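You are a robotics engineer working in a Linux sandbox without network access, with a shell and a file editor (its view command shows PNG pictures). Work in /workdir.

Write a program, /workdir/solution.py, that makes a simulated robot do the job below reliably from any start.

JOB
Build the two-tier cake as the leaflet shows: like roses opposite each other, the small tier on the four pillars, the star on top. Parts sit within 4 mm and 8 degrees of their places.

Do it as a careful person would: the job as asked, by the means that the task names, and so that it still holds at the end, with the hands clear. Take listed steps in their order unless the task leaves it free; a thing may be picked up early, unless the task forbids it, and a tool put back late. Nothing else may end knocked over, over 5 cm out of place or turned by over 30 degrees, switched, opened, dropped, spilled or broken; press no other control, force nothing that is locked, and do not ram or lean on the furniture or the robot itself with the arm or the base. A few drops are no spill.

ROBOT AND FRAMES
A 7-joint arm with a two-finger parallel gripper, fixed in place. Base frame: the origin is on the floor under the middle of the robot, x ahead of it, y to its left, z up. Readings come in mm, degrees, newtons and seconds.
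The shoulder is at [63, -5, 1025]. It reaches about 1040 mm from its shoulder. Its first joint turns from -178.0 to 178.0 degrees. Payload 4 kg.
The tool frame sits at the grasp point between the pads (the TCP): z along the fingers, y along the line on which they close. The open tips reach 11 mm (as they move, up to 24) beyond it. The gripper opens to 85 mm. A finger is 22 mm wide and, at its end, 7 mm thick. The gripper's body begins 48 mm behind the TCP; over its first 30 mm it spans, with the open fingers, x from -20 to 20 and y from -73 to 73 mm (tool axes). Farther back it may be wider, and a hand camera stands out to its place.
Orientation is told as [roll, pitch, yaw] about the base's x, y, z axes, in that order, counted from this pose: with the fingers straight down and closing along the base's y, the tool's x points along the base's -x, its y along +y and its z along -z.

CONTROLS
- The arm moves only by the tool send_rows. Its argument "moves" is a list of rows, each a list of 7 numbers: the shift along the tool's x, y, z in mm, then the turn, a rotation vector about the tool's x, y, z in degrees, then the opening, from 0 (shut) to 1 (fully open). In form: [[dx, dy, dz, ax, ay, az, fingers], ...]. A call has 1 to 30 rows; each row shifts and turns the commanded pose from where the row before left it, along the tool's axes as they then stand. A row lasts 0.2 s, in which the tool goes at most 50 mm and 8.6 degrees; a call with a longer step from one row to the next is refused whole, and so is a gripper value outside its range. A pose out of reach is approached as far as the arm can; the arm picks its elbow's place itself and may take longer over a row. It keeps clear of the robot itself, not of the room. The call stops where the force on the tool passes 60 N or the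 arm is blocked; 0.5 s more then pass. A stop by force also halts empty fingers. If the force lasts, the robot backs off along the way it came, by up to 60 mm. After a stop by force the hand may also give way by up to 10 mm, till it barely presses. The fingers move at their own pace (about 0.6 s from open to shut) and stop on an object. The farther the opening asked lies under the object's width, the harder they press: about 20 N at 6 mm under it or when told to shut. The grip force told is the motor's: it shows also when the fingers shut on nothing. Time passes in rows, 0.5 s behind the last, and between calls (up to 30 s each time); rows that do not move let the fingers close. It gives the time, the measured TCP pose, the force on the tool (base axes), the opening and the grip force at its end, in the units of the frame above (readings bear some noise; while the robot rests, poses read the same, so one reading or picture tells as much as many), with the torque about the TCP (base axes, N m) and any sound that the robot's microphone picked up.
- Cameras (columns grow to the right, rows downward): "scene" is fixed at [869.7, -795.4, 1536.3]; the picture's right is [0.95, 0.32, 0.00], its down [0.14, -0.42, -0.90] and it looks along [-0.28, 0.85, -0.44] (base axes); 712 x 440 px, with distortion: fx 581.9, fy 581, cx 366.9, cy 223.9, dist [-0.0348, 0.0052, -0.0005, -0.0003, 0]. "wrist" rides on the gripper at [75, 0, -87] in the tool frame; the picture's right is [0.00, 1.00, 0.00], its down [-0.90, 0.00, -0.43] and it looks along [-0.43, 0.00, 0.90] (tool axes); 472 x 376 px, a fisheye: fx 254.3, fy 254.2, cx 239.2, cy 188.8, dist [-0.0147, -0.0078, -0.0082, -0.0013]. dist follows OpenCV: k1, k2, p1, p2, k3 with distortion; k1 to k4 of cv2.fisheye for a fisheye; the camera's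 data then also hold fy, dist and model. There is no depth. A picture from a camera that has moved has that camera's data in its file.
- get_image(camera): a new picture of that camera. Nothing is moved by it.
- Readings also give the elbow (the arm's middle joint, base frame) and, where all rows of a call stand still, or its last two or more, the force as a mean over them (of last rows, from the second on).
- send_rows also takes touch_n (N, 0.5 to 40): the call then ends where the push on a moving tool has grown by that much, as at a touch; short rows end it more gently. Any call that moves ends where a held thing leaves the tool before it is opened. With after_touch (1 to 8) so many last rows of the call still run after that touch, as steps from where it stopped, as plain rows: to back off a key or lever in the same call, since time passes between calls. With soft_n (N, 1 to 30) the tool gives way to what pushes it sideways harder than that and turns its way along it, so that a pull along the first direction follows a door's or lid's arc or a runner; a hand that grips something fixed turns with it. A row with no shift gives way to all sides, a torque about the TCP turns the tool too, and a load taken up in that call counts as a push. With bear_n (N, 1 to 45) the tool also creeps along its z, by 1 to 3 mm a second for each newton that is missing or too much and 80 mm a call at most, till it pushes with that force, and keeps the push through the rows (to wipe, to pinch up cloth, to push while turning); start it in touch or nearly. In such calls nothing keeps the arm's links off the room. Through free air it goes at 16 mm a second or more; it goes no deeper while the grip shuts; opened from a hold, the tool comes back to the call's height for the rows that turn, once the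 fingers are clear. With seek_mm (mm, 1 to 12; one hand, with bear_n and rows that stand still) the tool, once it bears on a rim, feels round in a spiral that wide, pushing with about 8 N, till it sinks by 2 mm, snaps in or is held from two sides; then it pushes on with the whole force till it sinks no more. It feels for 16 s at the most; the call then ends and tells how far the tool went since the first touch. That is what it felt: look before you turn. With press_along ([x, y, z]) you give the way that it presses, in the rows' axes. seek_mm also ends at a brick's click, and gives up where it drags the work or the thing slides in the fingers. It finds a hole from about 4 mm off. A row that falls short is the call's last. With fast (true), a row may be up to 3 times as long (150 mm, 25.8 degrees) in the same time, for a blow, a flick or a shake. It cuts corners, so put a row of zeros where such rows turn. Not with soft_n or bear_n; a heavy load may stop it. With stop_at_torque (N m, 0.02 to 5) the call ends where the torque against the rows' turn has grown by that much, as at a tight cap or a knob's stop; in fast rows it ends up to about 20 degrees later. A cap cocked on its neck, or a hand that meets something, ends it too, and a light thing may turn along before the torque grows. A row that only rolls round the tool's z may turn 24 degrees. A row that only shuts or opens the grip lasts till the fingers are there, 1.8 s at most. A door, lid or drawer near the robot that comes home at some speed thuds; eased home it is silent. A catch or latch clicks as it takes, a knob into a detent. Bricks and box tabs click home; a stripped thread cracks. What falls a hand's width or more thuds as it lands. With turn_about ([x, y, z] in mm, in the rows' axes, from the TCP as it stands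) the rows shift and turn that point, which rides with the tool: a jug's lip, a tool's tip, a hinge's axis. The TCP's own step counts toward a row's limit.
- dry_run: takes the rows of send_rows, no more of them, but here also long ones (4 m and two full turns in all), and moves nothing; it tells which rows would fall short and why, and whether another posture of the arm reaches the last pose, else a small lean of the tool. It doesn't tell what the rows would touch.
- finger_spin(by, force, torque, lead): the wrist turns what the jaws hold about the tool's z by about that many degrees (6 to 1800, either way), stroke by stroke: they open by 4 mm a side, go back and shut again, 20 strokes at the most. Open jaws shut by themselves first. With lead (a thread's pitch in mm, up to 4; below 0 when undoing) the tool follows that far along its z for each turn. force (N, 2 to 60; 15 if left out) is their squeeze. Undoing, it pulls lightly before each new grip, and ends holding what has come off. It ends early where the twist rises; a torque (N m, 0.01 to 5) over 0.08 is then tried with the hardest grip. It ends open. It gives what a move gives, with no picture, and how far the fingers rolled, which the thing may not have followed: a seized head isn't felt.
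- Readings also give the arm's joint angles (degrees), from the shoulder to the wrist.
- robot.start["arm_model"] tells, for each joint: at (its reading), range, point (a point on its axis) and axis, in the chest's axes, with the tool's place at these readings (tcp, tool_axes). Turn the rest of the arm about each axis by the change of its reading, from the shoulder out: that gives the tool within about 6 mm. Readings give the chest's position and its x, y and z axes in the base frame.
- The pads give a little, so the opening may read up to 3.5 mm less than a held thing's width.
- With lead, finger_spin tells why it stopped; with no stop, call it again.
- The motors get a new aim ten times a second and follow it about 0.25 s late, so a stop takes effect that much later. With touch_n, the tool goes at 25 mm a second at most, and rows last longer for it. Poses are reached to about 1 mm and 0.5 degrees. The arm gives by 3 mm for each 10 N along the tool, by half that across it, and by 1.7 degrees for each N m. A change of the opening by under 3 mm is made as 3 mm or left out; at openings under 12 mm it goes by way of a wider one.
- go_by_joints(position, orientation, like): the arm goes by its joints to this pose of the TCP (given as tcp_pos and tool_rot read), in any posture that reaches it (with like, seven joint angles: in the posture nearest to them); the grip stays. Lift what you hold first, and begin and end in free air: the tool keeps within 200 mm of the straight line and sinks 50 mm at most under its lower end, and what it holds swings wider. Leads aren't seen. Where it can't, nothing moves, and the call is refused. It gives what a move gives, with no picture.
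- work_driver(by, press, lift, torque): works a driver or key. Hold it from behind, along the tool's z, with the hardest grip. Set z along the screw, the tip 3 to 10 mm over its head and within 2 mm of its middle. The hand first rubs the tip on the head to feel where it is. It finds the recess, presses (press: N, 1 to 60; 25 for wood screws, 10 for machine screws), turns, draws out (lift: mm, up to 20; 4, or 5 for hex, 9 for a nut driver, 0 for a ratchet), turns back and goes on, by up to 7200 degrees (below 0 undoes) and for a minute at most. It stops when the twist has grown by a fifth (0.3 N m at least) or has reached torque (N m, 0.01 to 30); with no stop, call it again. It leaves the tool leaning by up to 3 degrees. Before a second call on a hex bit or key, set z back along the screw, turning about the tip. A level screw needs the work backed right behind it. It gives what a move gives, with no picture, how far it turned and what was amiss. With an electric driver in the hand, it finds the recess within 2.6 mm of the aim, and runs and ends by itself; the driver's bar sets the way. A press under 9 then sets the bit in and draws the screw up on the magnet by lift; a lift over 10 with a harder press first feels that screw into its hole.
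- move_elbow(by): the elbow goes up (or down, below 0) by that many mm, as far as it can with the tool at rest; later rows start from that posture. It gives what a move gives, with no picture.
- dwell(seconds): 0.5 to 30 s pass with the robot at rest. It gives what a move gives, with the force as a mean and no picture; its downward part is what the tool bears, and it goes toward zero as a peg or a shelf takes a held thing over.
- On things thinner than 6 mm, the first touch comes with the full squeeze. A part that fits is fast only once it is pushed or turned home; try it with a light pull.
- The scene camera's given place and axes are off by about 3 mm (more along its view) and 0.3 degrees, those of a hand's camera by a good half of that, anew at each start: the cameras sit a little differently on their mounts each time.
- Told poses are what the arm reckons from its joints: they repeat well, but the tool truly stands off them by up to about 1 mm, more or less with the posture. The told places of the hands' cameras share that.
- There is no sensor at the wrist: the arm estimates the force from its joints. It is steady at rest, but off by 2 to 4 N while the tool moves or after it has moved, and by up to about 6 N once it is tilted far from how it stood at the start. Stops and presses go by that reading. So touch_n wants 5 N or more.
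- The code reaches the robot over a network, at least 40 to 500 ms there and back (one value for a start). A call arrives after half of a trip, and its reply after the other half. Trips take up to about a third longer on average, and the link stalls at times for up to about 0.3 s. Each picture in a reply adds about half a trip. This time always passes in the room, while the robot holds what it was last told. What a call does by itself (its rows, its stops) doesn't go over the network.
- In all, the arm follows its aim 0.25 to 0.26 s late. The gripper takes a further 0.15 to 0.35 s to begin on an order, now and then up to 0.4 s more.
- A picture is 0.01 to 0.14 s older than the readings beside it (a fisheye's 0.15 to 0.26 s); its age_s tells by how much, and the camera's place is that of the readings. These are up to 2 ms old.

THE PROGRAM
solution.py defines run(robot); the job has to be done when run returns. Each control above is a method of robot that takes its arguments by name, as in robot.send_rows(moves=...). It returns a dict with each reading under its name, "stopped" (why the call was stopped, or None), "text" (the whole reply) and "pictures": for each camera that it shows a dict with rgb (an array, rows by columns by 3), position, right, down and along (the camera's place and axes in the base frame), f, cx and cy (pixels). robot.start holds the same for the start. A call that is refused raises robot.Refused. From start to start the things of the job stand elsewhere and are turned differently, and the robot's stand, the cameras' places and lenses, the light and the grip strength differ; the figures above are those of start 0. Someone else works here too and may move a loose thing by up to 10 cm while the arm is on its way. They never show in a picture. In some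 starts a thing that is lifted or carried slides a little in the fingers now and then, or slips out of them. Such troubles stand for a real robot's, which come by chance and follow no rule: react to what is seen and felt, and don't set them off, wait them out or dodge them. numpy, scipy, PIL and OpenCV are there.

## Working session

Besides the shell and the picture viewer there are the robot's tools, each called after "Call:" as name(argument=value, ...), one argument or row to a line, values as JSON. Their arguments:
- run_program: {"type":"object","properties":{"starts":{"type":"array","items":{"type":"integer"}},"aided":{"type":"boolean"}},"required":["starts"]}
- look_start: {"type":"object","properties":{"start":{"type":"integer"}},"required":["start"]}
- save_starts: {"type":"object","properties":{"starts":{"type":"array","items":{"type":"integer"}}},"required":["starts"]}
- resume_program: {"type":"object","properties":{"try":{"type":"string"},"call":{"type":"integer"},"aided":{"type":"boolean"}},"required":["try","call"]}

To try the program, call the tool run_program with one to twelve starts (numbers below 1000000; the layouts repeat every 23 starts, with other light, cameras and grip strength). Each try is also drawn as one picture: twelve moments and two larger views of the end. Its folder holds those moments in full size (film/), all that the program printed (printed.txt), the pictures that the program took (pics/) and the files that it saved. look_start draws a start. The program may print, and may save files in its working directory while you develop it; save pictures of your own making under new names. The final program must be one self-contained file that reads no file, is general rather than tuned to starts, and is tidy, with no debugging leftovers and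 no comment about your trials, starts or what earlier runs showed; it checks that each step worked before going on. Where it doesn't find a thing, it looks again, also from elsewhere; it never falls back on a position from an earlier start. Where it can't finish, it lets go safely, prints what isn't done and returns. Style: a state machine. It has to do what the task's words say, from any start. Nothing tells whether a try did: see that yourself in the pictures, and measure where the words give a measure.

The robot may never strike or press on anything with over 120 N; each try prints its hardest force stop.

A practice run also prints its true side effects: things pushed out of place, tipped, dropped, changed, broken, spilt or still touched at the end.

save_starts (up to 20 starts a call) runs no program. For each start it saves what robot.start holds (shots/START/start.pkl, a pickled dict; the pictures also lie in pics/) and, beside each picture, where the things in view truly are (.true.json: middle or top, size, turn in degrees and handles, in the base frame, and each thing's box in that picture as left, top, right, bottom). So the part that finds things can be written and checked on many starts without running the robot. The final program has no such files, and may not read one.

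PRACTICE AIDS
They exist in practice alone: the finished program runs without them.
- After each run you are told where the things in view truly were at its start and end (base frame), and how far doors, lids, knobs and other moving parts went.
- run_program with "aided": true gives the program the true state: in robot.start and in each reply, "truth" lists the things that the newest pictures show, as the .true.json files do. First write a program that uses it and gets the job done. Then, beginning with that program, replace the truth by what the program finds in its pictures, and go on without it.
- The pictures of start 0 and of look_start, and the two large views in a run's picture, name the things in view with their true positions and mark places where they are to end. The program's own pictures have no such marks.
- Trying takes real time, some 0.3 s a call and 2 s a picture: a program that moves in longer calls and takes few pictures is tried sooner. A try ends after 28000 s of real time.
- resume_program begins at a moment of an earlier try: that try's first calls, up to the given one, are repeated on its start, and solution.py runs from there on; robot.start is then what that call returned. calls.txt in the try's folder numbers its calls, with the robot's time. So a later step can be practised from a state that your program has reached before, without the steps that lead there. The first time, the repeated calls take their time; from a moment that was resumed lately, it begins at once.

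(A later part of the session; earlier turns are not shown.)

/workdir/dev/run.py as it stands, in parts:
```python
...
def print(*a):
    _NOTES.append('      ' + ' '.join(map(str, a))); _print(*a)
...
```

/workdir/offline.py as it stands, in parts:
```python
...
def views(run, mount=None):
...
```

```bash
cd /workdir && sed -n 290,336p src/f_parts.py; sed -n 1,245p src/g_plan.py
```

```text
def fit_outline(views, shape, guess, doubt, pinch=None, floor=0.0):
    """The pose near the guess at which the shape's edges show best, and how well they do.

    doubt tells how far off the guess may be along its axes and about them. pinch is the pose of
    a tool that holds a soft thing: it gives along the tool's y. What is under floor is hidden."""
    pivot = Pose(np.zeros(3) if pinch is None else guess.local(pinch.apply(24 * Z)), np.eye(3))
    doubt = np.r_[doubt, 1e-3 if pinch is None else 4.0]

    def posed(change):
        return guess.times(moved(pivot, change)).times(pivot.inverse())

    def placed(points, change):
        points = posed(change).apply(points)
        if pinch is None:
            return points
        across = pinch.R[:, 1] * np.sign(pinch.R[2, 1])
        across = unit(across + posed(change).axis)
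        return points - (0.19 + change[6] / 100) * np.outer((points - pinch.p) @ across, across)

    random, change, steps = np.random.default_rng(0), np.zeros(7), np.arange(-80, 81) / 4
    for spread in (1.0, 0.5, 0.2):
        strengths, slopes = [], []
        for view in views:
            points, ways = outline(posed(change).local(view.eye), shape)
            shown = view.sees(placed(points, change)) & (placed(points, change)[:, 2] > floor)
            points, ways = points[shown], ways[shown]
            if len(points) < 20:
                continue
            pixels = view.project(placed(points, change))
            normals = unit(view.project(placed(points + 0.1 * ways, change)) - pixels)[:, ::-1] * [1, -1]
            strengths.append(edge_strength(view, pixels[:, None] + steps[:, None] * normals[:, None], normals))
            slopes.append(np.column_stack([dot(view.project(placed(points, change + step)) - pixels, normals)
                                           for step in np.eye(7) * 0.1]) / 0.1)
        if not strengths:
            return guess, 0.0
        strengths, slopes, centre = np.vstack(strengths), np.vstack(slopes), change
        trials = np.vstack([centre, centre + spread * doubt * random.normal(size=(12000, 7))])
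        for _ in range(12):
            columns = np.clip(((trials - centre) @ slopes.T - steps[0]) * 4, 0, len(steps) - 1).round()
            scores = strengths[np.arange(len(slopes)), columns.astype(int)].mean(1)
            order = np.argsort(0.003 * ((trials / doubt) ** 2).sum(1) - scores)
            change, score, best = trials[order[0]], scores[order[0]], trials[order[:60]]
            mates = random.integers(len(best), size=(3, 1200))
            trials = np.vstack([best, best[mates[0]] + 0.4 * (best[mates[1]] - best[mates[2]])])
    return posed(change), score
# --------------------------------------------------------------------------------------
# The parts and the room
# --------------------------------------------------------------------------------------
class Kind:
    """A sort of part. Round pieces (start, end, radius) along its axis enclose it."""

    def __init__(self, pieces, shape=None, sockets=()):
        self.pieces, self.shape, self.sockets, self.tip = pieces, shape, sockets, pieces[-1][1]
        self.rolls = np.arange(0.0, 360.0, 180.0 if shape is STAR_SHAPE else 10.0)
        self.spheres = np.pad(np.concatenate([
            ring(radius, 12 if radius < 30 else 36) + along * Z for start, end, radius in pieces
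            for along in np.linspace(start, end, 2 + int((end - start) / 15))]), ((0, 0), (0, 1)))

    def solids(self, pose):
        if self is STAR:
            return [Box(pose, (-STAR_RADIUS, STAR_RADIUS), (-6, 6), (-STAR_RADIUS - 3, STAR_TIP))]
        return [Cylinder(pose.p, pose.axis, radius, start, end)
                for start, end, radius in self.pieces]


ROSE = Kind([(ROSE_TOP, ROSE_BASE, ROSE_RADIUS), (ROSE_BASE, ROSE_TIP, 2.5)], None, RACK_ROSE_SOCKETS)
PILLAR = Kind([(PILLAR_TOP, PILLAR_CAP, 4.0), (PILLAR_CAP, PILLAR_BASE, PILLAR_RADIUS),
               (PILLAR_BASE, PILLAR_TIP, 5.5)], PILLAR_SHAPE, RACK_PILLAR_SOCKETS)
STAR = Kind([(-STAR_RADIUS, STAR_RADIUS, STAR_RADIUS), (STAR_RADIUS, STAR_TIP, 2.5)], STAR_SHAPE,
            [(0.0, 0.0)])
TIER = Kind([(0.0, PLATE_THICKNESS, PLATE_RADIUS), (PLATE_THICKNESS, TIER_HEIGHT, TIER_RADIUS + 3)])
SEATED = {ROSE: ROSE_TIP - ROSE_BASE, PILLAR: PILLAR_TIP - PILLAR_BASE, STAR: 47.0}   # tips' depths

# A part in the hand: its pose in the tool frame and its width between the pads.
Load = namedtuple("Load", "kind hold width cost")


def loads(kind, width, slants, depths, offsets=(0,), along=0.0, skew=0.0):
    """Ways to hold a part by the point that far along its axis, skew to the pads by that angle.

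    Slants (from the fingers to the axis) and depths (beyond the TCP) come with their costs."""
    return [Load(kind, Pose(np.array([offset, 0.0, depth]), turn(Z, skew) @ turn(Y, slant))
                 .times(Pose(-along * Z, np.eye(3))), width,
                 slants[slant] + depths[depth] + abs(offset) / 10)
            for slant, depth, offset in itertools.product(slants, depths, offsets)]


# For inserting, a part is held so that the wrist camera sees its tip. Any hold will do for
# laying it down somewhere better: by the head's sides, by the stem, or by the head's ends.
ANY_SLANT = {side * slant: abs(slant - 90) / 60 for side in (-1, 1) for slant in range(30, 166, 15)}
STEEP_SLANT = {side * slant: abs(slant - 90) / 30 for side in (-1, 1) for slant in (72, 90, 108)}
TO_INSERT = {
    ROSE: loads(ROSE, 26.0, {20: 0.0, 28: 0.1, 12: 0.3, 36: 0.7}, {15: 0.0, 19: 0.5}, (0, -3)),
    PILLAR: loads(PILLAR, 22.0, {0: 0.0, 12: 0.5}, {0: 0.0, 8: 0.5}),
    STAR: loads(STAR, STAR_THICKNESS, {0: 0.0, 12: 0.7, 24: 1.5}, {16: 0.0}),
}
TO_LAY = {
    ROSE: loads(ROSE, 26.0, ANY_SLANT, {17: 0.0, 20: 0.2, 23: 1.0})
    + loads(ROSE, 5.0, ANY_SLANT, {19: 2.0, 22: 2.3}, (0, -6, 6), along=28.0)
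    + [load for skew, width, depth in ((25, 27, 19), (45, 27, 19), (70, 23, 28), (90, 20, 28))
       for side in (-1, 1) for load in loads(ROSE, width, STEEP_SLANT, {depth: 1.5 + skew / 45},
                                             (0, -5, 5), skew=side * skew)],
}


# The small tier bears no squeeze, so its plate is only wedged: it lies on the lower fingertip
# and levers against the upper pad. The fingers close while they lie parallel to the plate,
# which meanwhile tips about the stand's far edge. Stages: opening, plate's tilt, hand's pitch.
WEDGE_REACH, WEDGE_GAP, RELEASE = 53.0, 6.5, (24.0, -1.2)
WEDGE_STAGES = [(66.0, -2.0, 0.0), (50.0, 3.0, 0.0), (36.0, 4.0, 2.0), (24.0, 5.5, 4.0),
                (13.0, 6.5, 7.0), (WEDGE_GAP, 10.0, 4.0), (WEDGE_GAP, 12.5, 0.0),
                (WEDGE_GAP, 15.0, 0.0)]
TIER_LIFT, TIER_HOVER = 22.0, 20.0

# Joint angles by way of which the folded arm passes the mast and reaches out behind it.
ROUND_THE_MAST = [[60, -20, 0, 95, 0, 100, 90], [60, -50, 0, 95, 0, 110, 90],
                  [165, -50, 0, 95, 0, 110, 90], [168, -15, 0, 95, 0, 95, 90],
                  [168, 25, 20, 100, 40, 70, 20], [165, 45, 45, 110, 60, 75, -50]]


class Wedge(namedtuple("Wedge", "angle offset side")):
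    """A hold on the plate from that angle in the tier's frame, that far off the tier's middle."""

    @property
    def overhang(self):
        """How far the fingertip's nearest point passes the tier's middle."""
        return self.offset - np.clip(self.offset, -FINGER_WIDTH / 2, FINGER_WIDTH / 2)

    def way(self, tier):
        """From the point that bears the plate to the tier's middle."""
        return -tier.R @ heading(self.angle - np.degrees(np.arcsin(self.overhang / WEDGE_REACH)))

    def tipped(self, tier, tilt):
        """The level tier, raised on the hand's side about the far edge of its stand."""
        way = self.way(tier)
        return tier.turned(np.cross(Z, way), tilt, tier.p + STAND_RADIUS * way)

    def tool(self, tier, opening, tilt, pitch=0.0):
        """The tool pose whose lower fingertip bears the tipped plate."""
        tipped, pitched = self.tipped(tier, tilt), turn(np.cross(Z, self.way(tier)), pitch)
        forward, up = -pitched @ tier.R @ heading(np.float64(self.angle)), pitched @ Z
        left = np.cross(up, forward)
        return Pose(tipped.p - WEDGE_REACH * self.way(tipped) + (self.offset - self.overhang) * left
                    - finger_tip(opening) * forward + opening / 2 * up, axes(forward, self.side * left))

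    def load(self):
        """The tier as it is likely to hang in this hold."""
        tier, droop = Pose(np.zeros(3), np.eye(3)), np.interp(abs(self.offset), [12, 45], [14, 7.5])
        tool = self.tool(tier, WEDGE_GAP + 2, droop)
        return Load(TIER, tool.inverse().times(self.tipped(tier, droop)), WEDGE_GAP + 2, 0.0)


# A way to carry the small tier to its seat, its pose on the pillars. The arm takes its posture at
# the gate (joint angles); the ways lead from there to the plate, on with it, and back from it.
Carry = namedtuple("Carry", "kinematics wedge seat gate way_in way_over way_out")


def perched(seat, axis):
    """The tier tilted to that axis, resting on the pillar whose peg is in its lowest hole."""
    holes, rotation = flat(PILLAR_HOLES) + PLATE_THICKNESS / 2 * Z, tilting(Z, axis) @ seat.R
    low = holes[(holes @ rotation[2]).argmin()]
    return Pose(seat.apply(low) - rotation @ low + PILLAR_RADIUS * length(axis[:2]) * Z, rotation)


def perching_tool(seat, hold, tool):
    """The tool pose, turned from the given one only about z, that perches the held tier."""
    tier = tool.times(hold)
    yaw = seat.yaw - bearing(tilting(tier.axis, Z) @ tier.R[:, 0])
    return perched(seat, turn(Z, yaw) @ tier.axis).times(hold.inverse())


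def squared(load, opening):
    """The load once the pads have turned a rose that they met askew: sideways or endways."""
    axis = load.hold.axis
    if load.kind is not ROSE or load.width < ROSE_RADIUS:
        return load
    endways = opening < 2 * ROSE_RADIUS - 3.5
    rotation = tilting(axis, axis * ([0, 1, 0] if endways else [1, 0, 1]) + 1e-3 * X)
    return load._replace(hold=Pose(load.hold.p, rotation @ load.hold.R), width=round(opening))


def lift(grasp, load):
    """The way up with the load: out of its socket, or else back the way the fingers came."""
    standing = grasp.times(load.hold).axis[2] < -0.8
    if standing or grasp.axis[2] > -0.7:
        return (HOVER + max(SOCKET_DEPTH, standing * SEATED[load.kind])) * Z
    return -APPROACH * grasp.axis


def around(part, hold, rolls):
    """The tool poses that hold the part in that way, rolled about the part's axis."""
    return [Pose(part.p, part.R @ roll).times(hold.inverse()) for roll in turn(Z, rolls)]


def upright(kind, tip, across=X):
    """The pose of a part that stands with its tip there."""
    return Pose(tip + kind.tip * Z, axes(-Z, across))


def in_sockets(kind, bench):
    """The poses in which parts of that kind stand in the rack."""
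    return [upright(kind, bench.apply([x, y, RACK_HEIGHT - SOCKET_DEPTH]), bench.R[:, 0])
            for x, y in kind.sockets]


def sits_well(part, seat):
    distance, angle = part.gap(seat)
    return distance < 3.8 and angle < 6


def fixtures(bench):
    """The furniture and the fixed things that stand by the rack."""
    left, right, front, back = RACK_OUTLINE
    far = 2000.0
    return {
        "counter": [Box(bench, (COUNTER_END, far), (COUNTER_FRONT, far), (-far, 0))],
        "rack": [Box(bench, (left, right), (front, back), (0, RACK_HEIGHT))],
        "side table": [Box(bench, (-far, COUNTER_END + 15), (-270, far), (-far, -20))],
        "shelf": [Box(bench, (COUNTER_END - 100, far), (425, far), (0, 315))],
        "fountain kit": [Box(bench, (161, 212), (-79, 77), (0, 10)),
                         Cylinder(bench.apply([184, -48, 0]), Z, 14, 0, 152),
                         Cylinder(bench.apply([184, 42, 0]), Z, 27, 0, 156),
                         Cylinder(bench.apply([332, 12, 0]), Z, 95, 0, 45),
                         Box(bench, (440, far), (COUNTER_FRONT, far), (0, 200)),
                         Box(bench, (280, far), (205, far), (0, 290))],
    }


def cake_solids(cake):
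    return [Cylinder(cake.p, Z, CAKE_RADIUS + 2, -CAKE_HEIGHT, 1),
            Cylinder(cake.p, Z, BOARD_RADIUS, -CAKE_HEIGHT, 14 - CAKE_HEIGHT)]


def leaflet_solids(face):
    half = LEAFLET_WIDTH / 2 + 6
    return [Box(face, (-half, half), (0, LEAFLET_LENGTH + 6), (-120, 4))]


# --------------------------------------------------------------------------------------
# Planning
# --------------------------------------------------------------------------------------
FIRM = ("counter", "rack")      # things that a light touch does no harm


def wanted_gaps(places, ends):
    """How clear of things a way should stay, given the gaps at its two ends."""
    return np.minimum(18, np.minimum(ends[0] - 2 + 0.2 * length(places - places[0]),
                                     ends[1] - 2 + 0.2 * length(places - places[-1])))


class Planner:
    """Chooses poses and ways that are in reach and clear of things: {name: solids}."""

    def __init__(self, arm):
        self.arm, self.kinematics, self.things = arm, arm.kinematics, {}

    def gaps(self, poses, opening, load=None, ignored=()):
        """For each tool pose, how far the hand and its load stay from everything."""
        spheres = hand_spheres(opening)
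        if load is not None:
            held = load.kind.spheres.copy()
            held[:, :3] = load.hold.apply(held[:, :3])
            spheres = np.vstack([spheres, held])
        solids = [solid for name, solids in self.things.items() if name not in ignored
                  for solid in solids]
        return clearance(solids, *stacked(poses), spheres)

    def costs(self, options, opening, least, ample, load=None, ignored=()):
        """The cost of each option, a list of tool poses: inf if too tight or out of reach."""
        count = len(options[0])
        poses = [pose for option in options for pose in option]
        result = self.kinematics.strain(poses).reshape(-1, count).max(1)
        tightness = np.zeros(len(options))
        loose = [name for name in self.things if name not in FIRM]
        for (left_out, enough), stage in itertools.product(
                ((loose, least + 3), ([*FIRM, *ignored], ample)), range(count)):
            alive = np.flatnonzero(np.isfinite(result))
            if len(alive):
                gaps = self.gaps([options[i][stage] for i in alive], opening, load, left_out)
                tightness[alive] = np.maximum(tightness[alive], (enough - gaps) / (enough - least))
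                result[tightness > 1] = np.inf
        return result + 3 * tightness ** 2

    def detours(self, poses):
        """The cost of the wrist's turn from where it is to each pose."""
        joints = self.kinematics.solve(*stacked([self.arm.aim] + poses))[0]
        return np.abs(joints[1:] - joints[0])[:, 4:].max(1) / 180

    def viewpoint(self, eye, target, load=None):
        """A tool pose from which the camera, at or near eye, shows the target well; or None."""
```

```bash
cd /workdir && sed -n 280,325p src/h_job.py; cat t33.py; cat dev/hooks.py dev/run.py; ls dev; cat dev/skip.py
```

```text
        if kind is not ROSE: note('there', fit_outline([view], kind.shape, pose, (2, 2, 0.5, 1.5, 1.5, 3), floor=self.bench.p[2] + RACK_HEIGHT)[1].round(2))
        if kind is ROSE and not rose_shows(view, colour, pose):
            raise Trouble("the part has moved")
        if not arm.straight(grasp, step=5.0, touch_n=8) and arm.pose.gap(grasp)[0] > 3:
            raise Trouble("the fingers met something")
        arm.grip(0)
        if abs(arm.opening - load.width) > 0.42 * load.width:
            raise Trouble(f"the fingers shut to {arm.opening} mm")
        self.load = squared(load, arm.opening)
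        self.forget(self.target)
        arm.straight(arm.aim.shifted(lift(grasp, load)), step=8.0)
        self.check_load()
        return State.INSERT if self.places is None else State.LAY

    def check_load(self):
        if self.arm.opening < self.load.width / 2:
            raise Trouble("the part has left the fingers")

    def let_go(self):
        self.arm.grip(self.load.width + SPARE_OPENING)
        self.load = None

    def draw_back(self):
        self.arm.straight(self.arm.aim.shifted(-APPROACH * self.arm.aim.axis), step=10.0)

    def lay(self):
        """Puts the part down where it can be taken up better."""
        arm, load = self.arm, self.load
        tools, costs = self.planner.lay_options(self.target, load, self.places)
        if np.isinf(costs.min()):
            raise Trouble("there is no place to put the part down")
        tool = tools[costs.argmin()]
        self.planner.travel(tool.shifted(0.7 * lift(tool, load)), load)
        self.check_load()
        arm.straight(tool, step=5.0, touch_n=6)
        self.let_go()
        self.draw_back()
        self.target = self.note(Part(load.kind, self.step.colour, tool.times(load.hold)))
        self.layings += 1
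        return State.CHOOSE

    def insert_options(self, load):
        return self.planner.insert_options(load, self.hole(self.step), GUIDED[load.kind],
                                           self.cake.R[:, 0])

    def held_part(self, view, hole):
from offline import *
import sys
def root_ray(view, rose, marks):
    start = view.eye + marks[0] * length(rose.apply(25*Z) - view.eye)
    points = start - np.arange(0, 24, 0.25)[:, None] * rose.axis
    amounts = view.sample(tint(view, "green"), points)
    fades = amounts < 0.4 * amounts[0]
    return unit(points[fades.argmax()] - view.eye) if fades.any() else None
def held2(view, guess, RB=ROSE_BASE):
    axis = stem_axis([view], guess.p, lambda ways: angle_between(ways, guess.axis) < 35)
    if axis is None: return None
    rose = Pose(guess.p, axes(axis, guess.R[:, 0]))
    stem, tip = stem_marks(view, rose)
    if tip is None: return None
    root = root_ray(view, rose, stem[len(stem)//2:])
    eye=view.eye
    def misses(values):
        pose = moved(guess, values)
        rim = pose.p + RB * pose.axis + ROSE_RADIUS * axes(pose.axis, eye - pose.p)[:, 0]
        return np.concatenate([values / [2,2,2,15,15], np.cross(root, rim - eye) / 0.5,
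             stem @ unit(np.cross(pose.p - eye, pose.axis)) * length(pose.p - eye) / 0.5,
             np.cross(tip, pose.p + (ROSE_TIP - 0.5) * pose.axis - eye) / 0.4])
    return moved(guess, least_squares(misses, np.zeros(5), loss="soft_l1", f_scale=2.0).x)
if __name__=='__main__':
  R=[]
  for d in sorted(glob.glob('runs/03[345]_*')):
    try: V=views(d)
    except Exception: continue
    for k,v in enumerate(V):
        if v.hold is None or 'rose' not in (v.step or '') or not v.tag.endswith('insert') or not v.truth or V[k-1].tag.endswith(('insert','recover')): continue
        g=v.tool.times(v.hold); col=v.step.split()[1]
        ts=[t for t in v.truth if 'rose' in t['name']]
        if not ts: continue
        t=min(ts,key=lambda t:length(t['centre']-g.p))
        F=axes(g.p-v.eye,v.tool.R[:,0]); row=[]
        for r in [g,held_rose(v,col,g)]+[held2(v,g,b) for b in (7.5,8.5,9.5)]:
            if r is None: row.append([np.nan]*5); continue
            e=F.T@(r.apply(15.5*Z)-t['centre']); sl=np.degrees(np.arcsin(r.axis@g.R[:,0]))
            row.append([*e,angle_between(r.axis,-Z)-t['tilt'],sl])
        R.append(row)
  R=np.array(R); print(len(R))
  for j,n in enumerate(['nominal','old','7.5','8.5','9.5']):
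    a=R[:,j]; print(n,'nan',np.isnan(a[:,0]).sum(),'mean',np.nanmean(a,0),'sd',np.nanstd(a,0),'mad',1.48*np.nanmedian(np.abs(a-np.nanmedian(a,0)),0),'max',np.nanmax(np.abs(a),0))


# ===== development hooks =====
import pickle as _pk
np.set_printoptions(precision=1, suppress=True, linewidth=200)
_LOG = []
_STATE = {'call': 0, 'truth': None, 'tag': ''}
class _Spy:
    def __init__(s, robot): s._r = robot; s.start = robot.start; s.Refused = robot.Refused
    def __getattr__(s, name):
        f = getattr(s._r, name)
        def call(**k):
            _STATE['call'] += 1
            o = f(**k)
            if 'truth' in o: _STATE['truth'] = o['truth']
            if name == 'dry_run':
                if 'fall short' in o['text']: note('   dry:', o['text'][:260])
            elif name != 'get_image':
                _STATE['last'] = {a: b for a, b in o.items() if a not in ('pictures', 'truth')}
                _CALLS.append('%d %s n=%s %s t=%s p=%s r=%s F=%s T=%s w=%s g=%s j=%s %s %s' % (_STATE['call'], name, len(k.get('moves', [])), {a: b for a, b in k.items() if a != 'moves'}, o.get('time_s'), o.get('tcp_pos'), o.get('tool_rot'), o.get('ft_force'), o.get('ft_torque'), o.get('grip_width'), o.get('grip_force'), o.get('joint angles'), o.get('stopped'), [l for l in o['text'].split('\n') if l.split(':')[0] not in _STD]))
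                extra = [l for l in o['text'].split('\n') if l.split(':')[0] not in _STD and 'joints allow' not in l and 'mean force' not in l and not l.startswith('stopped')]
                if o.get('stopped') or extra: print('   call', _STATE['call'], (o.get('stopped') or '')[:70], extra, o.get('ft_force'))
            return o
        return call
_CALLS = []
_STD = ('time_s', 'tcp_pos', 'tool_rot', 'ft_force', 'ft_torque', 'grip_width', 'grip_force', 'joint angles', 'elbow', 'chest position', 'chest axes')
_look = Arm.look
def _spy_look(self):
    v = _look(self)
    import inspect
    v.tag = _STATE['tag'] or '/'.join(f.function for f in inspect.stack()[1:4][::-1])
    v.n = len(_LOG)
    _LOG.append(dict(tag=v.tag, call=_STATE['call'], rgb=v.rgb.astype(np.uint8), told=tuple(v.told), tool=tuple(v.tool), opening=v.opening, focal=v.focal, centre=v.centre, lens=v.lens, mount=self.mount.copy(), truth=_STATE['truth'], last=_STATE.get('last'), hold=(lambda l: l and tuple(l.hold))(getattr(_STATE.get('job'),'load',None)), step=(lambda x: x and x.name)(getattr(_STATE.get('job'),'step',None))))
    return v
Arm.look = _spy_look
def _save():
    _pk.dump(_LOG, open('views.pkl', 'wb'))
    open('moves.txt', 'w').write('\n'.join(_CALLS))
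import time as _time, traceback as _tb
_SKIP = globals().get('_SKIP', ())
def _wrap(name):
    f = getattr(Job, name)
    def g(self):
        t = _time.process_time(); c = _STATE['call']; n = len(_LOG); r = None
        try:
            r = f(self); return r
        finally:
            l = self.load; x = ''
            if l is not None: x = 'hold %s ax %s w %s' % (l.hold.p, l.hold.axis.round(2).tolist(), self.arm.opening)
            if name in ('find',) and self.target in self.parts: p = self.parts[self.target].pose; x = '%s tilt %.0f' % (self.bench.local(p.p), angle_between(p.axis, -Z))
            _NOTES.append('%s/%s c%d v%d-%d cpu%.0f t%s %s' % (self.step.name if self.step else '', name, c, n, len(_LOG), _time.process_time() - t, (_STATE.get('last') or {}).get('time_s'), x))
    setattr(Job, name, g)
_NOTES = []
for _s in State:
    if hasattr(Job, _s.name.lower()): _wrap(_s.name.lower())
_print = print
def print(*a):
    _NOTES.append('      ' + ' '.join(map(str, a))); _print(*a)
def note(*a): _NOTES.append('      ' + ' '.join(map(str, a)))
def run(robot):
    job = Job(_Spy(robot)); _STATE['job'] = job
    for s in _SKIP: STEPS.remove([x for x in STEPS if x.name == s][0])
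    try: job.run()
    except Exception: print(_tb.format_exc()[-1500:])
    finally:
        _save(); open('notes.txt', 'w').write('\n'.join(_NOTES) + '\n')
        _pk.dump(dict(cake=job.cake and tuple(job.cake), bench=job.bench and tuple(job.bench), tier=job.tier and tuple(job.tier), mount=job.arm.mount), open('job.pkl', 'wb'))
hooks.py
run.py
skip.py
survey.py
x0.py
x1.py
x2.py
x3.py
_SKIP=("back pink rose","left yellow rose","right yellow rose","front pink rose")
```

```bash
cd /workdir && cat src/e_see.py; cat offline.py; cat t31.py; cat t5.py; cat t30.py; cat sv.py
```

```text
# --------------------------------------------------------------------------------------
# Finding the cakes, the rack and the leaflet
# --------------------------------------------------------------------------------------
def top_view(view, frame, reach, pitch, image=None):
    """The picture laid onto the frame's x-y plane: (points, values, visible)."""
    steps = np.arange(-reach, reach + pitch / 2, pitch)
    points = frame.p + steps[None, :, None] * frame.R[:, 0] + steps[:, None, None] * frame.R[:, 1]
    return points, view.sample(view.rgb if image is None else image, points), view.sees(points)


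def dark_spot(view, point, diameter, slack=3.0):
    """The middle of the round, level hole of that size near the point, or None."""
    pitch = diameter / 24
    points, rgb, visible = top_view(view, Pose(point, np.eye(3)), diameter + slack, pitch)
    grey = rgb.mean(-1)
    near = length(points - point) < diameter / 2 + slack
    if not visible[near].all():
        return None
    dark, light = np.percentile(grey[near], 4), np.percentile(grey[visible], 70)
    if dark > 0.8 * light:
        return None
    labels, count = ndimage.label(grey < (dark + light) / 2)
    for label in range(1, count + 1):
        inside = points[labels == label]
        size = 2 * pitch * np.sqrt(len(inside) / np.pi)
        middle = inside.mean(0)
        if (0.65 < size / diameter < 1.35 and length(middle - point) < slack
                and length(inside - middle).max() < 0.65 * size + 0.4):
            return middle
    return None


def dark_dots(view, height):
    """Where small dark dots on a lighter ground would lie, were they at that height."""
    grey = cv2.GaussianBlur(view.rgb.mean(-1), (0, 0), 0.6)
    ground = cv2.morphologyEx(grey, cv2.MORPH_CLOSE, np.ones((25, 25), np.uint8))
    mask = ((grey < 0.68 * ground) & (ground > 70)).astype(np.uint8)
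    _, _, stats, middles = cv2.connectedComponentsWithStats(mask)
    area, box = stats[1:, 4], stats[1:, 2] * stats[1:, 3]
    middles = middles[1:][(area >= 4) & (area < 600) & (area > 0.45 * box)]
    middles = middles[view.ray(middles)[:, 2] < -0.15]
    points = view.on_plane(middles, height * Z)
    return points[view.sees(points)] if len(points) else points


def fit_level(model, seen):
    """The level pose that lays the model's points onto the seen ones, and the worst miss."""
    a, b = model - model.mean(0), seen - seen.mean(0)
    rotation = turn(Z, np.degrees(np.arctan2(np.cross(a, b)[:, 2].sum(), dot(a, b).sum())))
    pose = Pose(seen.mean(0) - rotation @ model.mean(0), rotation)
    return pose, length(pose.apply(model) - seen).max()


def match_pattern(pattern, dots, least, slack=4.0):
    """Level poses under which at least that many of the pattern's points fall on dots."""
    found = []
    spacing = length(dots[:, None] - dots[None])
    for pair in itertools.combinations(range(len(pattern)), 2):
        model = pattern[list(pair)]
        for ends in np.argwhere(np.abs(spacing - length(model[1] - model[0])) < slack):
            pose = fit_level(model, dots[ends])[0]
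            gaps = length(pose.apply(pattern)[:, None] - dots[None])
            hit = gaps.min(1) < slack
            if hit.sum() >= least:
                pose, miss = fit_level(pattern[hit], dots[gaps.argmin(1)[hit]])
                found.append((-hit.sum(), miss, pose))
    return [pose for _, _, pose in sorted(found, key=lambda entry: entry[:2])]


def nearest_quarter(pose, yaw):
    """The fourfold symmetric pose, turned by quarters to lie nearest to that yaw."""
    return Pose(pose.p, turn(Z, yaw + wrap(pose.yaw - yaw, 90.0)))


CAKE_HOLES = flat(ROSE_HOLES + PILLAR_HOLES)
CAKE_HOLE_SIZES = [ROSE_HOLE] * 4 + [PILLAR_HOLE] * 4


def cake_holes(view, cake, slack=3.0):
    """The open holes of the large tier that show: {index: place}."""
    spots = {index: dark_spot(view, point, CAKE_HOLE_SIZES[index], slack)
             for index, point in enumerate(cake.apply(CAKE_HOLES))}
    return {index: spot for index, spot in spots.items() if spot is not None}


def find_cake(view, height, yaw=0.0):
    """The pose of the large tier's top, from at least four open holes."""
    best, most = None, 3
    for guess in match_pattern(CAKE_HOLES, dark_dots(view, height), 4, 5.0)[:12]:
        guess = nearest_quarter(guess, yaw)
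        holes = cake_holes(view, guess, 5.0)
        if len(holes) > most and is_icing(view, guess.apply(ring(45.0))):
            pose, miss = fit_level(CAKE_HOLES[list(holes)], np.array(list(holes.values())))
            if miss < 4:
                best, most = pose, len(holes)
    return best


def is_icing(view, points):
    """Whether the points look plain and pale."""
    seen = view.sees(points)
    if seen.sum() < 6:
        return False
    rgb = view.sample(view.rgb, points[seen])
    pale = (rgb.min(-1) > 0.55 * rgb.max(-1)) & (rgb.mean(-1) > 0.6 * np.median(rgb.mean(-1)))
    return pale.mean() > 0.75 and np.median(rgb.mean(-1)) > np.median(view.rgb.mean(-1))


def calibrate(views, cake):
    """Fits the camera's seat (in place) and the large tier's pose to its holes in all views."""
    mount, sightings = views[0].mount, []
    for view in views:
        holes = cake_holes(view, cake, 7.0)
        if len(holes) >= 5:
            sightings.append((view, list(holes), view.project(np.array(list(holes.values())))))
    if len(sightings) < 3:
        raise Trouble("the large tier's holes do not show in enough pictures")

    def misses(values):
        mount[:] = values[:6]
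        pose, slips = level_pose(*values[6:10]), values[10:].reshape(-1, 3)
        parts = [(view.project(pose.apply(CAKE_HOLES[index]) + slip) - pixels).ravel() / 0.2
                 for (view, index, pixels), slip in zip(sightings, slips)]
        return np.concatenate(parts + [values[:3] / 1.8, values[3:6] / 0.2, slips.ravel() / 0.3])

    fit = least_squares(misses, np.r_[mount, cake.p, cake.yaw, np.zeros(3 * len(sightings))],
                        loss="soft_l1", f_scale=2.0)
    mount[:] = fit.x[:6]
    return level_pose(*fit.x[6:10]), np.sqrt(np.mean(fit.fun ** 2))


def blueness(view):
    rgb = view.rgb + 4
    return (rgb[..., 2] - rgb[..., 0]) / (rgb[..., 2] + rgb[..., 0])


def find_rack(views, counter, cake):
    """The bench frame, from the rack's row of rose sockets on its blue top."""
    left, right, front, back = RACK_OUTLINE
    top = flat(list(itertools.product(np.linspace(left + 7, right - 7, 18),
                                      np.linspace(front + 7, -20, 6))))
    sockets, blues, guesses = flat(RACK_ROSE_SOCKETS), [blueness(view) for view in views], []
    for view, blue in zip(views, blues):
        dots = dark_dots(view, counter + RACK_HEIGHT)
        if len(dots) > 1:
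            on_blue = view.sample(blue, dots + 8 * X) > 0.03
            guesses += [guess for guess in match_pattern(sockets, dots[on_blue], 2, 3.0)
                        if guess.local(cake.p)[0] < 0]

    def score(guess):
        points = guess.apply(top)
        seen = np.array([view.sees(points) & (angle_between(view.eye - points, Z) < 45)
                         for view in views])
        blue = seen * np.array([view.sample(image, points) for view, image in zip(views, blues)])
        is_blue = blue > max(0.6 * np.median(blue.max(0)), 0.07)
        return np.mean(is_blue.sum(0) >= np.maximum(seen.sum(0) / 2, 1))

    best = max(guesses, key=score, default=None)
    return None if best is None or score(best) < 0.87 else best.shifted(-RACK_HEIGHT * Z)


def refine_rack(views, bench):
    """The bench frame fitted to the rose sockets in several views, or None."""
    sockets, model, seen = flat(RACK_ROSE_SOCKETS) + RACK_HEIGHT * Z, [], []
    for view, socket in itertools.product(views, sockets):
        point = bench.apply(socket)
        if angle_between(view.eye - point, Z) < 35:
            spot = dark_spot(view, point, ROSE_HOLE, 6.0)
            if spot is not None:
                model.append(socket)
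                seen.append(spot)
    if len(np.unique(model, axis=0)) < 2:
        return None
    return fit_level(np.array(model), np.array(seen))[0]


def beads(view, guess, radius):
    """How well a ring of pink beads shows around the guess: their redness over the icing's."""
    rgb = view.rgb + 4
    red = (rgb[..., 0] - rgb[..., 1]) / (rgb[..., 0] + rgb[..., 1])
    on, inside = guess + ring(radius, 60), guess + ring(radius - 10, 60)
    seen = view.sees(on) & view.sees(inside)
    if seen.sum() < 20:
        return 0.0
    return float(np.median((view.sample(red, on) - view.sample(red, inside))[seen]))


def find_tier_top(view, height, allowed):
    """The star's hole in the small tier's top, at that height and an allowed place, or None."""
    dots = [point for point in dark_dots(view, height) if allowed(point)
            and is_icing(view, point + ring(25.0)) and beads(view, point, TIER_RADIUS - 4) > 0.012]
    spots = [dark_spot(view, point, STAR_HOLE) for point in dots]
    spots = [spot for spot in spots if spot is not None]
    return max(spots, key=lambda spot: beads(view, spot, TIER_RADIUS - 4), default=None)


def find_tier(views, base, yaw, allowed):
    """The pose of the small tier's underside, which is at the height base, or None."""
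    tops = [(view, find_tier_top(view, base + TIER_HEIGHT, allowed)) for view in views]
    tops = [(view, top) for view, top in tops if top is not None]
    if not tops:
        return None
    middle = np.median([top for _, top in tops], axis=0) - TIER_HEIGHT * Z
    plate, radius, turns = middle + PLATE_THICKNESS * Z, length(PILLAR_HOLES[0]), []
    for view, top in tops:
        centre = np.r_[top[:2], plate[2]]
        for point in dark_dots(view, plate[2]):
            spot = dark_spot(view, point, PLATE_HOLE) if abs(length(point - centre) - radius) < 4 \
                else None
            if spot is not None:
                turns.append(wrap(bearing(spot - centre) - 45 - yaw, 90.0))
    if len(turns) < 2:
        return None
    turns = turns[0] + wrap(np.array(turns) - turns[0], 90.0)
    return level_pose(*middle, yaw + np.mean(turns[np.abs(turns - np.median(turns)) < 3]))


def leaflet_frame(bench, middle, foot, yaw):
    """The leaflet's face: origin in the middle of its foot, x to the right, y up the sheet."""
    return bench.times(Pose(np.array([middle, foot, 0.0]),
                            turn(Z, yaw) @ turn(X, 90 - LEAFLET_LEAN)))


def find_leaflet(views, bench, cake):
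    """The leaflet's face behind the large tier: the plane on which the views agree."""
    greys = [cv2.GaussianBlur(view.rgb.mean(-1), (0, 0), 1.2) for view in views]
    details = [np.clip((grey - cv2.GaussianBlur(grey, (0, 0), 6)) / 15, -1, 1) for grey in greys]
    sheet = flat(list(itertools.product(np.arange(-150, 151, 6), np.arange(10, 200, 6))))
    middle, behind = bench.local(cake.p)[:2] + [0, BOARD_RADIUS]

    def showing(view, points):
        over_cake = view.on_plane(view.project(points), cake.p)
        return view.sees(points) & ((length(over_cake - cake.p) > CAKE_RADIUS + 5)
                                    | (points[..., 2] > cake.p[2]))

    def agreement(place):
        points = leaflet_frame(bench, middle, *place).apply(sheet)
        seen = np.array([showing(view, points) for view in views])
        values = seen * np.array([view.sample(d, points) for view, d in zip(views, details)])
        power = (values ** 2).sum(0)
        return (values.sum(0) ** 2 - power).sum() / (((seen.sum(0) - 1) * power).sum() + 100)

    best = max(itertools.product(behind + np.arange(-10, 180, 8), range(-16, 17, 4)), key=agreement)
    best = max((np.add(best, step) for step in itertools.product(range(-6, 7, 2), range(-3, 4))),
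               key=agreement)
    if agreement(best) < 0.25:
        return None

    def edges(shift):
        face, contrast = leaflet_frame(bench, middle, *best), 0.0
        for side, view in itertools.product((-1, 1), views):
            inside, outside = (face.apply(flat([(shift + side * (LEAFLET_WIDTH / 2 + across), up)
                                                for up in range(10, 200, 8)])) for across in (-5, 5))
            step = (view.sample(view.rgb, inside) - view.sample(view.rgb, outside))[:, 0]
            contrast += np.clip(step, -20, 40)[showing(view, inside) & showing(view, outside)].sum()
        return contrast

    face = leaflet_frame(bench, middle, *best)
    return face.shifted(max(range(-140, 141, 4), key=edges) * face.R[:, 0])


import pickle, glob, json, numpy as np, cv2
import lib
from lib import *
np.set_printoptions(precision=1, suppress=True, linewidth=200)
def views(run, mount=None):
    if not run.startswith('runs'): run=(glob.glob('/workdir/runs/%s_*'%run)+glob.glob('/workdir/runs/%s'%run))[0]
    L=pickle.load(open(run+'/views.pkl','rb')); out=[]
    for n,d in enumerate(L):
        v=View.__new__(View); v.rgb=d['rgb'].astype(np.float32); v.told=Pose(*d['told']); v.tool=Pose(*d['tool']); v.opening=d['opening']
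        v.focal,v.centre,v.lens=d['focal'],d['centre'],d['lens']; v.mount=d['mount'] if mount is None else mount; v.tag=d['tag']; v.tints={}; v.n=n; v.call=d['call']; v.last=d['last']; v.hold=d.get('hold') and Pose(*d['hold']); v.step=d.get('step')
        t=d['truth']; v.truth=t['things'] if isinstance(t,dict) else t
        out.append(v)
    return out
def bgr(v): return np.ascontiguousarray(v.rgb.astype(np.uint8)[...,::-1])
def sheet(ims,out='/workdir/v/a.png',cols=4,scale=1.0,labels=None):
    ims=[cv2.resize(i,None,fx=scale,fy=scale,interpolation=cv2.INTER_CUBIC if scale>1 else cv2.INTER_AREA) for i in ims]
    ims=[i if i.ndim==3 else cv2.cvtColor(i,cv2.COLOR_GRAY2BGR) for i in ims]
    if labels:
        for i,l in zip(ims,labels): cv2.putText(i,str(l),(3,13),0,.45,(0,0,0),3); cv2.putText(i,str(l),(3,13),0,.45,(0,255,0),1)
    h=max(i.shape[0] for i in ims); w=max(i.shape[1] for i in ims)
    ims=[cv2.copyMakeBorder(i,0,h-i.shape[0],0,w-i.shape[1],0) for i in ims]
    while len(ims)%cols: ims.append(np.zeros_like(ims[0]))
    cv2.imwrite(out,np.vstack([np.hstack(ims[i:i+cols]) for i in range(0,len(ims),cols)]))
def crop(v,pt,r=40,im=None):
    c=v.project(np.array(pt,float)) if len(pt)==3 else pt
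    return cv2.getRectSubPix(bgr(v) if im is None else im,(2*r+1,2*r+1),(round(float(c[0])),round(float(c[1]))))
def picview(path, mount, opening):
    """A view from a saved picture and its json."""
    d=json.load(open(path[:-4]+'.json')); d['rgb']=cv2.imread(path)[...,::-1]
    v=View(d,None,opening,np.array(mount,float))
    cam=Pose(np.array([75.,0,-87]),np.column_stack([[0,1,0],unit([-.9,0,-.43]),unit([-.43,0,.9])]))
    V0=views('012')[0]; cam=V0.tool.inverse().times(V0.told)
    v.tool=v.told.times(cam.inverse()); return v
def draw(v,pts,s=3,col=(0,255,0),im=None):
    im=cv2.resize(bgr(v),None,fx=s,fy=s,interpolation=cv2.INTER_CUBIC) if im is None else im
    for p in (v.project(pts)+.5)*s-.5: cv2.circle(im,(int(round(p[0])),int(round(p[1]))),1,col,-1)
    return im
from offline import *
import sys
ims=[];lab=[]
for a in sys.argv[1:]:
    run,ids=a.split(':'); V=views(run)
    for i in map(int,ids.split(',')):
        v=V[i]; k={'rose':ROSE,'pillar':PILLAR,'star':STAR}[v.step.split()[-1]]; part=v.tool.times(v.hold); tip=part.apply(k.tip*Z)
        im=bgr(v); im=crop(v,part.apply((k.tip-12)*Z),48,im); ims.append(im); lab.append(run[4:]+' %d'%i)
sheet(ims,cols=4,scale=3,labels=lab)
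from offline import *
from tools_view import truth, load
import time,sys
class Fake:
    def __init__(s,st): s.start=st
def world(s):
    T=truth(s); st=[t for t in T if 'star' in t['name']][0]; B=level_pose(*st['centre'][:2],850,-45)
    arm=Arm(Fake(load(s))); P=Planner(arm); arm.aim=P.home()
    P.things['mast']=[Cylinder(np.r_[MAST,0],Z,MAST_RADIUS,0,2000)]; P.things.update(fixtures(B)); L=[t for t in T if 'large' in t['name']]
    cake=nearest_quarter(level_pose(*L[0]['centre'][:2],932,L[0]['yaw']),-45)
    P.things['cake']=cake_solids(cake); P.things['leaflet']=leaflet_solids(leaflet_frame(B,-280,max(215,B.local(cake.p)[1]+140),0))
    tier=Pose(B.apply([-541,0,45]),B.R); P.things['tier']=TIER.solids(tier)
    for i,(x,y) in enumerate(RACK_PILLAR_SOCKETS): P.things['p%d'%i]=PILLAR.solids(upright(PILLAR,B.apply([x,y,5])))
    P.things['star']=STAR.solids(upright(STAR,B.apply([0,0,5]),B.R[:,0]))
    R=[]
    for t in T:
        if 'rose' in t['name']:
            ax=heading(t['yaw']+90)*sin(t['tilt'])-Z*cos(t['tilt']); c=np.array(t['centre'])
            if 60<t['tilt']<80: c[2]+=2
            R.append((t['name'][0],Pose(c-15.5*ax,axes(ax,Z+.01*X)))); P.things['r%d'%(len(R)-1)]=ROSE.solids(R[-1][1])
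    if s==7: R.append(('p',Pose(B.apply([120,31+4,13]),axes(heading(113.),Z)))); P.things['r3']=ROSE.solids(R[-1][1])
    return P,B,cake,tier,R
if __name__=='__main__':
  sl=lambda l:np.degrees(np.arctan2(l.hold.R[0,2],l.hold.R[2,2])).round()
  for s in map(int,sys.argv[1:]) if len(sys.argv)>1 else range(23):
    P,B,cake,tier,R=world(s); t0=time.time(); out=[]
    for i,(c,r) in enumerate(R):
        n='r%d'%i; hole=cake.apply(CAKE_HOLES[0 if c=='y' else 1])
        pl=P.plan_pick(n,r,TO_INSERT[ROSE],lambda l:P.insert_options(l,hole,20,X)[1].min())
        if pl is not None and pl[0]<3.5: out.append('%s direct %d %.1f'%(c,sl(pl[2]),pl[0])); continue
        places=P.resting_places(n,ROSE,B)
        pl=P.plan_pick(n,r,TO_LAY[ROSE],lambda l:P.lay_options(n,l,places)[1].min())
        if pl is None: out.append(c+' NONE %s'%B.local(r.p)); continue
        t,co=P.lay_options(n,pl[2],places); k=co.argmin(); q=places[0][k//2]
        out.append('%s lay %d/%d w%d %.1f>(%d,%d,a%d %.1f)'%(c,angle_between(pl[2].hold.axis,Z),np.degrees(np.arcsin(pl[2].hold.axis[1])).round(),pl[2].width,pl[0],*B.local(q.p)[:2],wrap(bearing(q.axis)+45),places[1][k//2]))
    print('%2d'%s,' | '.join(out),'t%.0f'%(time.time()-t0),flush=True)
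def tier_world(s):
    P,B,cake,tier,R=world(s)
    for k in list(P.things):
        if k[0] in 'rp' and k!='rack': del P.things[k]
    P.things['small tier']=P.things.pop('tier')
    for i,h in enumerate(cake.apply(CAKE_HOLES)):
        k=ROSE if i<4 else PILLAR
        P.things['s%d'%i]=k.solids(upright(k,h-SEATED[k]*Z))
    return P,B,cake,tier
# robustness of the grasps in tight spots
from t5 import *
rs=np.random.RandomState(1)
for s in map(int,sys.argv[1:]):
    P,B,cake,tier,R=world(s)
    for i,(c,r) in enumerate(R):
        n='r%d'%i
        if P.plan_pick(n,r,[l for l in TO_LAY[ROSE] if l.width==26],lambda l:0) is not None and P.plan_pick(n,r,[l for l in TO_LAY[ROSE] if l.width==26],lambda l:0)[0]<3: continue
        out=[]; t0=time.time(); places=P.resting_places(n,ROSE,B)
        for k in range(5):
            q=Pose(r.p+rs.randn(3)*[2,2,0],turn(Z,rs.randn()*3)@r.R)
            pl=P.plan_pick(n,q,TO_LAY[ROSE],lambda l:P.lay_options(n,l,places)[1].min())
            out.append('NONE' if pl is None else 'w%d/%d %.1f'%(pl[2].width,angle_between(pl[2].hold.axis,Z),pl[0]))
        print(s,c,B.local(r.p),out,'t%.0f'%(time.time()-t0),flush=True)
# usage: sv.py run i j k-l ...  -> sheet of logged views
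from offline import *
import sys
a=sys.argv[1:]; V=views(a[0]); idx=[]; kw=dict(cols=3,scale=1.0); cr=None
for s in a[1:]:
    if s.startswith('c='): kw['cols']=int(s[2:])
    elif s.startswith('s='): kw['scale']=float(s[2:])
    elif s.startswith('r='): cr=int(s[2:])
    elif '-' in s: x,y=map(int,s.split('-')); idx+=range(x,min(y+1,len(V)))
    else: idx.append(int(s))
ims=[bgr(V[i]) if cr is None else crop(V[i],V[i].tool.apply([5,0,45]),cr) for i in idx]
sheet(ims,labels=['%d %s'%(i,V[i].tag.split('/')[-1]) for i in idx],**kw)
```

```bash
cd /workdir && grep -h "depth" runs/03[345]_*/notes.txt | awk '{print int($2)}' | sort -n | uniq -c | tr '\n' ';'; echo; for d in runs/03[345]_*; do grep -B3 -A2 "does not go into" $d/notes.txt | cut -c1-170 | sed "s|^|${d:5} |"; done | head -70
```

```text
      1 0;      2 1;      1 2;      1 3;      1 5;      1 9;      2 12;      1 15;      1 16;      3 18;     19 19;     18 20;      7 21;      2 25;      2 27;      2 29;      1 31;      1 32;      1 41;      1 42;      3 45;      3 46;      8 47;     10 48;      1 63;      4 64;      5 65;
034_start2          call 433 stopped in row 14: the force on the tool changed by as much as was ask [] [1.6, -1.5, 3.1]
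034_start2       depth 15.0
034_start2 star/insert c427 v98-100 cpu1 t762.2 hold [ 0. -0. 16.] ax [0.39, -0.0, 0.92] w 5.9
034_start2       star: the part does not go into its hole
034_start2 star/recover c433 v100-101 cpu0 t765.9 hold [ 0. -0. 16.] ax [0.39, -0.0, 0.92] w 5.9
034_start2       tilt 0.8 hole [0.7 0.8 0. ]
034_start2          call 440 stopped in row 13: the force on the tool changed by as much as was ask [] [2.0, -0.7, 3.0]
034_start2       depth 12.5
034_start2 star/insert c436 v101-102 cpu0 t771.6 hold [ 0. -0. 16.] ax [0.39, -0.0, 0.92] w 5.9
034_start2       star: the part does not go into its hole
034_start2 star/recover c440 v102-103 cpu0 t775.3 hold [ 0. -0. 16.] ax [0.39, -0.0, 0.92] w 5.9
034_start2       tilt 0.8 hole [0.2 1.1 0. ]
034_start2          call 447 stopped in row 13: the force on the tool changed by as much as was ask [] [0.4, -0.5, 1.1]
034_start2       depth 12.8
034_start2 star/insert c443 v103-104 cpu0 t781.2 hold [ 0. -0. 16.] ax [0.39, -0.0, 0.92] w 5.9
034_start2       star: the part does not go into its hole
034_start2 star/recover c447 v104-105 cpu0 t784.9 hold [ 0. -0. 16.] ax [0.39, -0.0, 0.92] w 5.9
034_start2       tilt 0.2 hole [0.  0.9 0. ]
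034_start2          call 454 stopped in row 14: the force on the tool changed by as much as was ask [] [1.1, -0.3, 2.7]
034_start2       depth 16.1
034_start2 star/insert c450 v105-106 cpu0 t790.9 hold [ 0. -0. 16.] ax [0.4, -0.0, 0.92] w 5.9
034_start2       star: the part does not go into its hole
034_start2 star/recover c454 v106-107 cpu0 t792.1 hold [ 0. -0. 16.] ax [0.4, -0.0, 0.92] w 5.9
034_start2       Not done: star
034_start7          call 104 stopped in row 11: the force on the tool changed by as much as was ask [] [2.5, -0.3, 0.1]
034_start7       depth 2.3
034_start7 back pink rose/insert c100 v27-28 cpu1 t174.1 hold [-2.8  0.3 19.1] ax [0.57, -0.0, 0.82] w 25.2
034_start7       back pink rose: the part does not go into its hole
034_start7 back pink rose/recover c104 v28-29 cpu0 t177.9 hold [-2.8  0.3 19.1] ax [0.57, -0.0, 0.82] w 25.2
034_start7       tilt 0.8 hole [-0.1  0.2  0. ]
035_start1          call 209 stopped in row 11: the force on the tool changed by as much as was ask [] [0.2, -0.6, 2.0]
035_start1       depth 3.1
035_start1 right yellow rose/insert c205 v52-53 cpu0 t330.4 hold [-2.6  0.2 19.2] ax [0.48, 0.01, 0.88] w 25.5
035_start1       right yellow rose: the part does not go into its hole
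035_start1 right yellow rose/recover c209 v53-54 cpu2 t333.6 hold [-2.6  0.2 19.2] ax [0.48, 0.01, 0.88] w 25.5
035_start1 right yellow rose/lay c212 v54-54 cpu0 t349.3 
035_start12          call 146 stopped in row 10: the force on the tool changed by as much as was ask [] [-2.4, 1.0, 2.2]
035_start12       depth 1.7
035_start12 left yellow rose/insert c142 v36-37 cpu0 t228.5 hold [-3.5 -0.4 18.6] ax [0.49, 0.01, 0.87] w 25.5
035_start12       left yellow rose: the part does not go into its hole
035_start12 left yellow rose/recover c146 v37-38 cpu0 t231.8 hold [-3.5 -0.4 18.6] ax [0.49, 0.01, 0.87] w 25.2
035_start12       tilt 1.9 hole [-0.5  0.1  0. ]
035_start13          call 168 stopped in row 10: the force on the tool changed by as much as was ask ['stops so far: 1, the hardest at 60 N'] [-0.5, 0.9, 0.6]
035_start13       depth 0.6
035_start13 left yellow rose/insert c164 v39-40 cpu1 t281.7 hold [-2.3  0.4 19.4] ax [0.5, 0.01, 0.87] w 25.2
035_start13       left yellow rose: the part does not go into its hole
035_start13          call 169  ['stops so far: 1, the hardest at 60 N'] [-0.7, 0.9, 0.7]
035_start13          call 171  ['stops so far: 1, the hardest at 60 N'] [-0.2, -0.8, -0.2]
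035_start15          call 73 stopped in row 12: the force on the tool changed by as much as was ask [] [-3.0, -1.7, 2.3]
035_start15       depth 9.6
035_start15 back pink rose/insert c69 v18-19 cpu1 t139.9 hold [-3.8  0.2 18.3] ax [0.48, 0.01, 0.88] w 25.2
035_start15       back pink rose: the part does not go into its hole
035_start15 back pink rose/recover c73 v19-20 cpu0 t144.1 hold [-3.8  0.2 18.3] ax [0.48, 0.01, 0.88] w 25.2
035_start15       tilt 0.8 hole [0.1 0.3 0. ]
035_start3          call 243 stopped in row 11: the force on the tool changed by as much as was ask [] [1.9, 0.8, 0.1]
035_start3       depth 5.8
035_start3 right yellow rose/insert c239 v63-64 cpu1 t341.5 hold [-3.3  0.  18.7] ax [0.45, 0.01, 0.89] w 25.2
035_start3       right yellow rose: the part does not go into its hole
035_start3 right yellow rose/recover c243 v64-65 cpu2 t344.5 hold [-3.3  0.  18.7] ax [0.45, 0.01, 0.89] w 25.2
035_start3 right yellow rose/lay c246 v65-65 cpu1 t357.2 
035_start7          call 116 stopped in row 11: the force on the tool changed by as much as was ask [] [1.0, 1.0, 1.5]
035_start7       depth 1.2
035_start7 back pink rose/insert c112 v31-32 cpu1 t188.2 hold [-3.7  0.2 18.4] ax [0.62, 0.0, 0.79] w 25.2
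035_start7       back pink rose: the part does not go into its hole
035_start7 back pink rose/recover c116 v32-33 cpu0 t192.1 hold [-3.7  0.2 18.4] ax [0.62, 0.0, 0.79] w 25.2
035_start7       tilt 2.2 hole [0.3 0.2 0. ]
```

```bash
cd /workdir && cat dev/x3.py; cat t23.py; python3 t31.py 035_start7:$(python3 -c "
from offline import *
V=views('035_start7'); print(','.join(str(v.n) for v in V if v.hold is not None and v.tag.endswith('insert') and 'rose' not in v.step))") 035_start1:$(python3 -c "
from offline import *
V=views('035_start1'); print(','.join(str(v.n) for v in V if v.hold is not None and v.tag.endswith('insert') and 'rose' not in v.step))")
```

```text
def run(robot):
    o=robot.start; R=Rotation.from_euler("xyz",o["tool_rot"],degrees=True).as_matrix()@FINGERS_DOWN
    def go(d,n,g):
        o=robot.send_rows(moves=[[*map(float,R.T@d/n),0,0,0,g/85]]*n)
        print(o['tcp_pos'],o['grip_width'],o['grip_force'],o['ft_force'],(o['stopped'] or '')[:30])
    go(np.zeros(3),1,14)
    for i in range(4): go(np.array([-1.3,-1.7,-15.5])/4,3,14)
    go(np.zeros(3),1,24)
    go(np.array([0,0,-2.5]),2,24)
from offline import *
import sys
MID={'rose':15.5,'pillar':41,'star':23}
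for d in sorted(glob.glob('runs/%s_*'%sys.argv[1])):
    V=views(d); last=None
    for v in V:
        if v.hold is None or 'tier' in v.step or not v.tag.endswith('insert'): continue
        k=v.step.split()[-1]; part=v.tool.times(v.hold); c=part.p+MID[k]*part.axis
        ts=[t for t in v.truth if k in t['name']]
        t=min(ts,key=lambda t:length(t['centre']-c))
        print(d[-7:],v.n,v.step[:14].ljust(14),'err in part frame',part.R.T@(t['centre']-c),'tilt',t.get('tilt'),'assumed %.0f'%angle_between(part.axis,-Z),'w',v.opening,'g',v.last['grip_force'])
```

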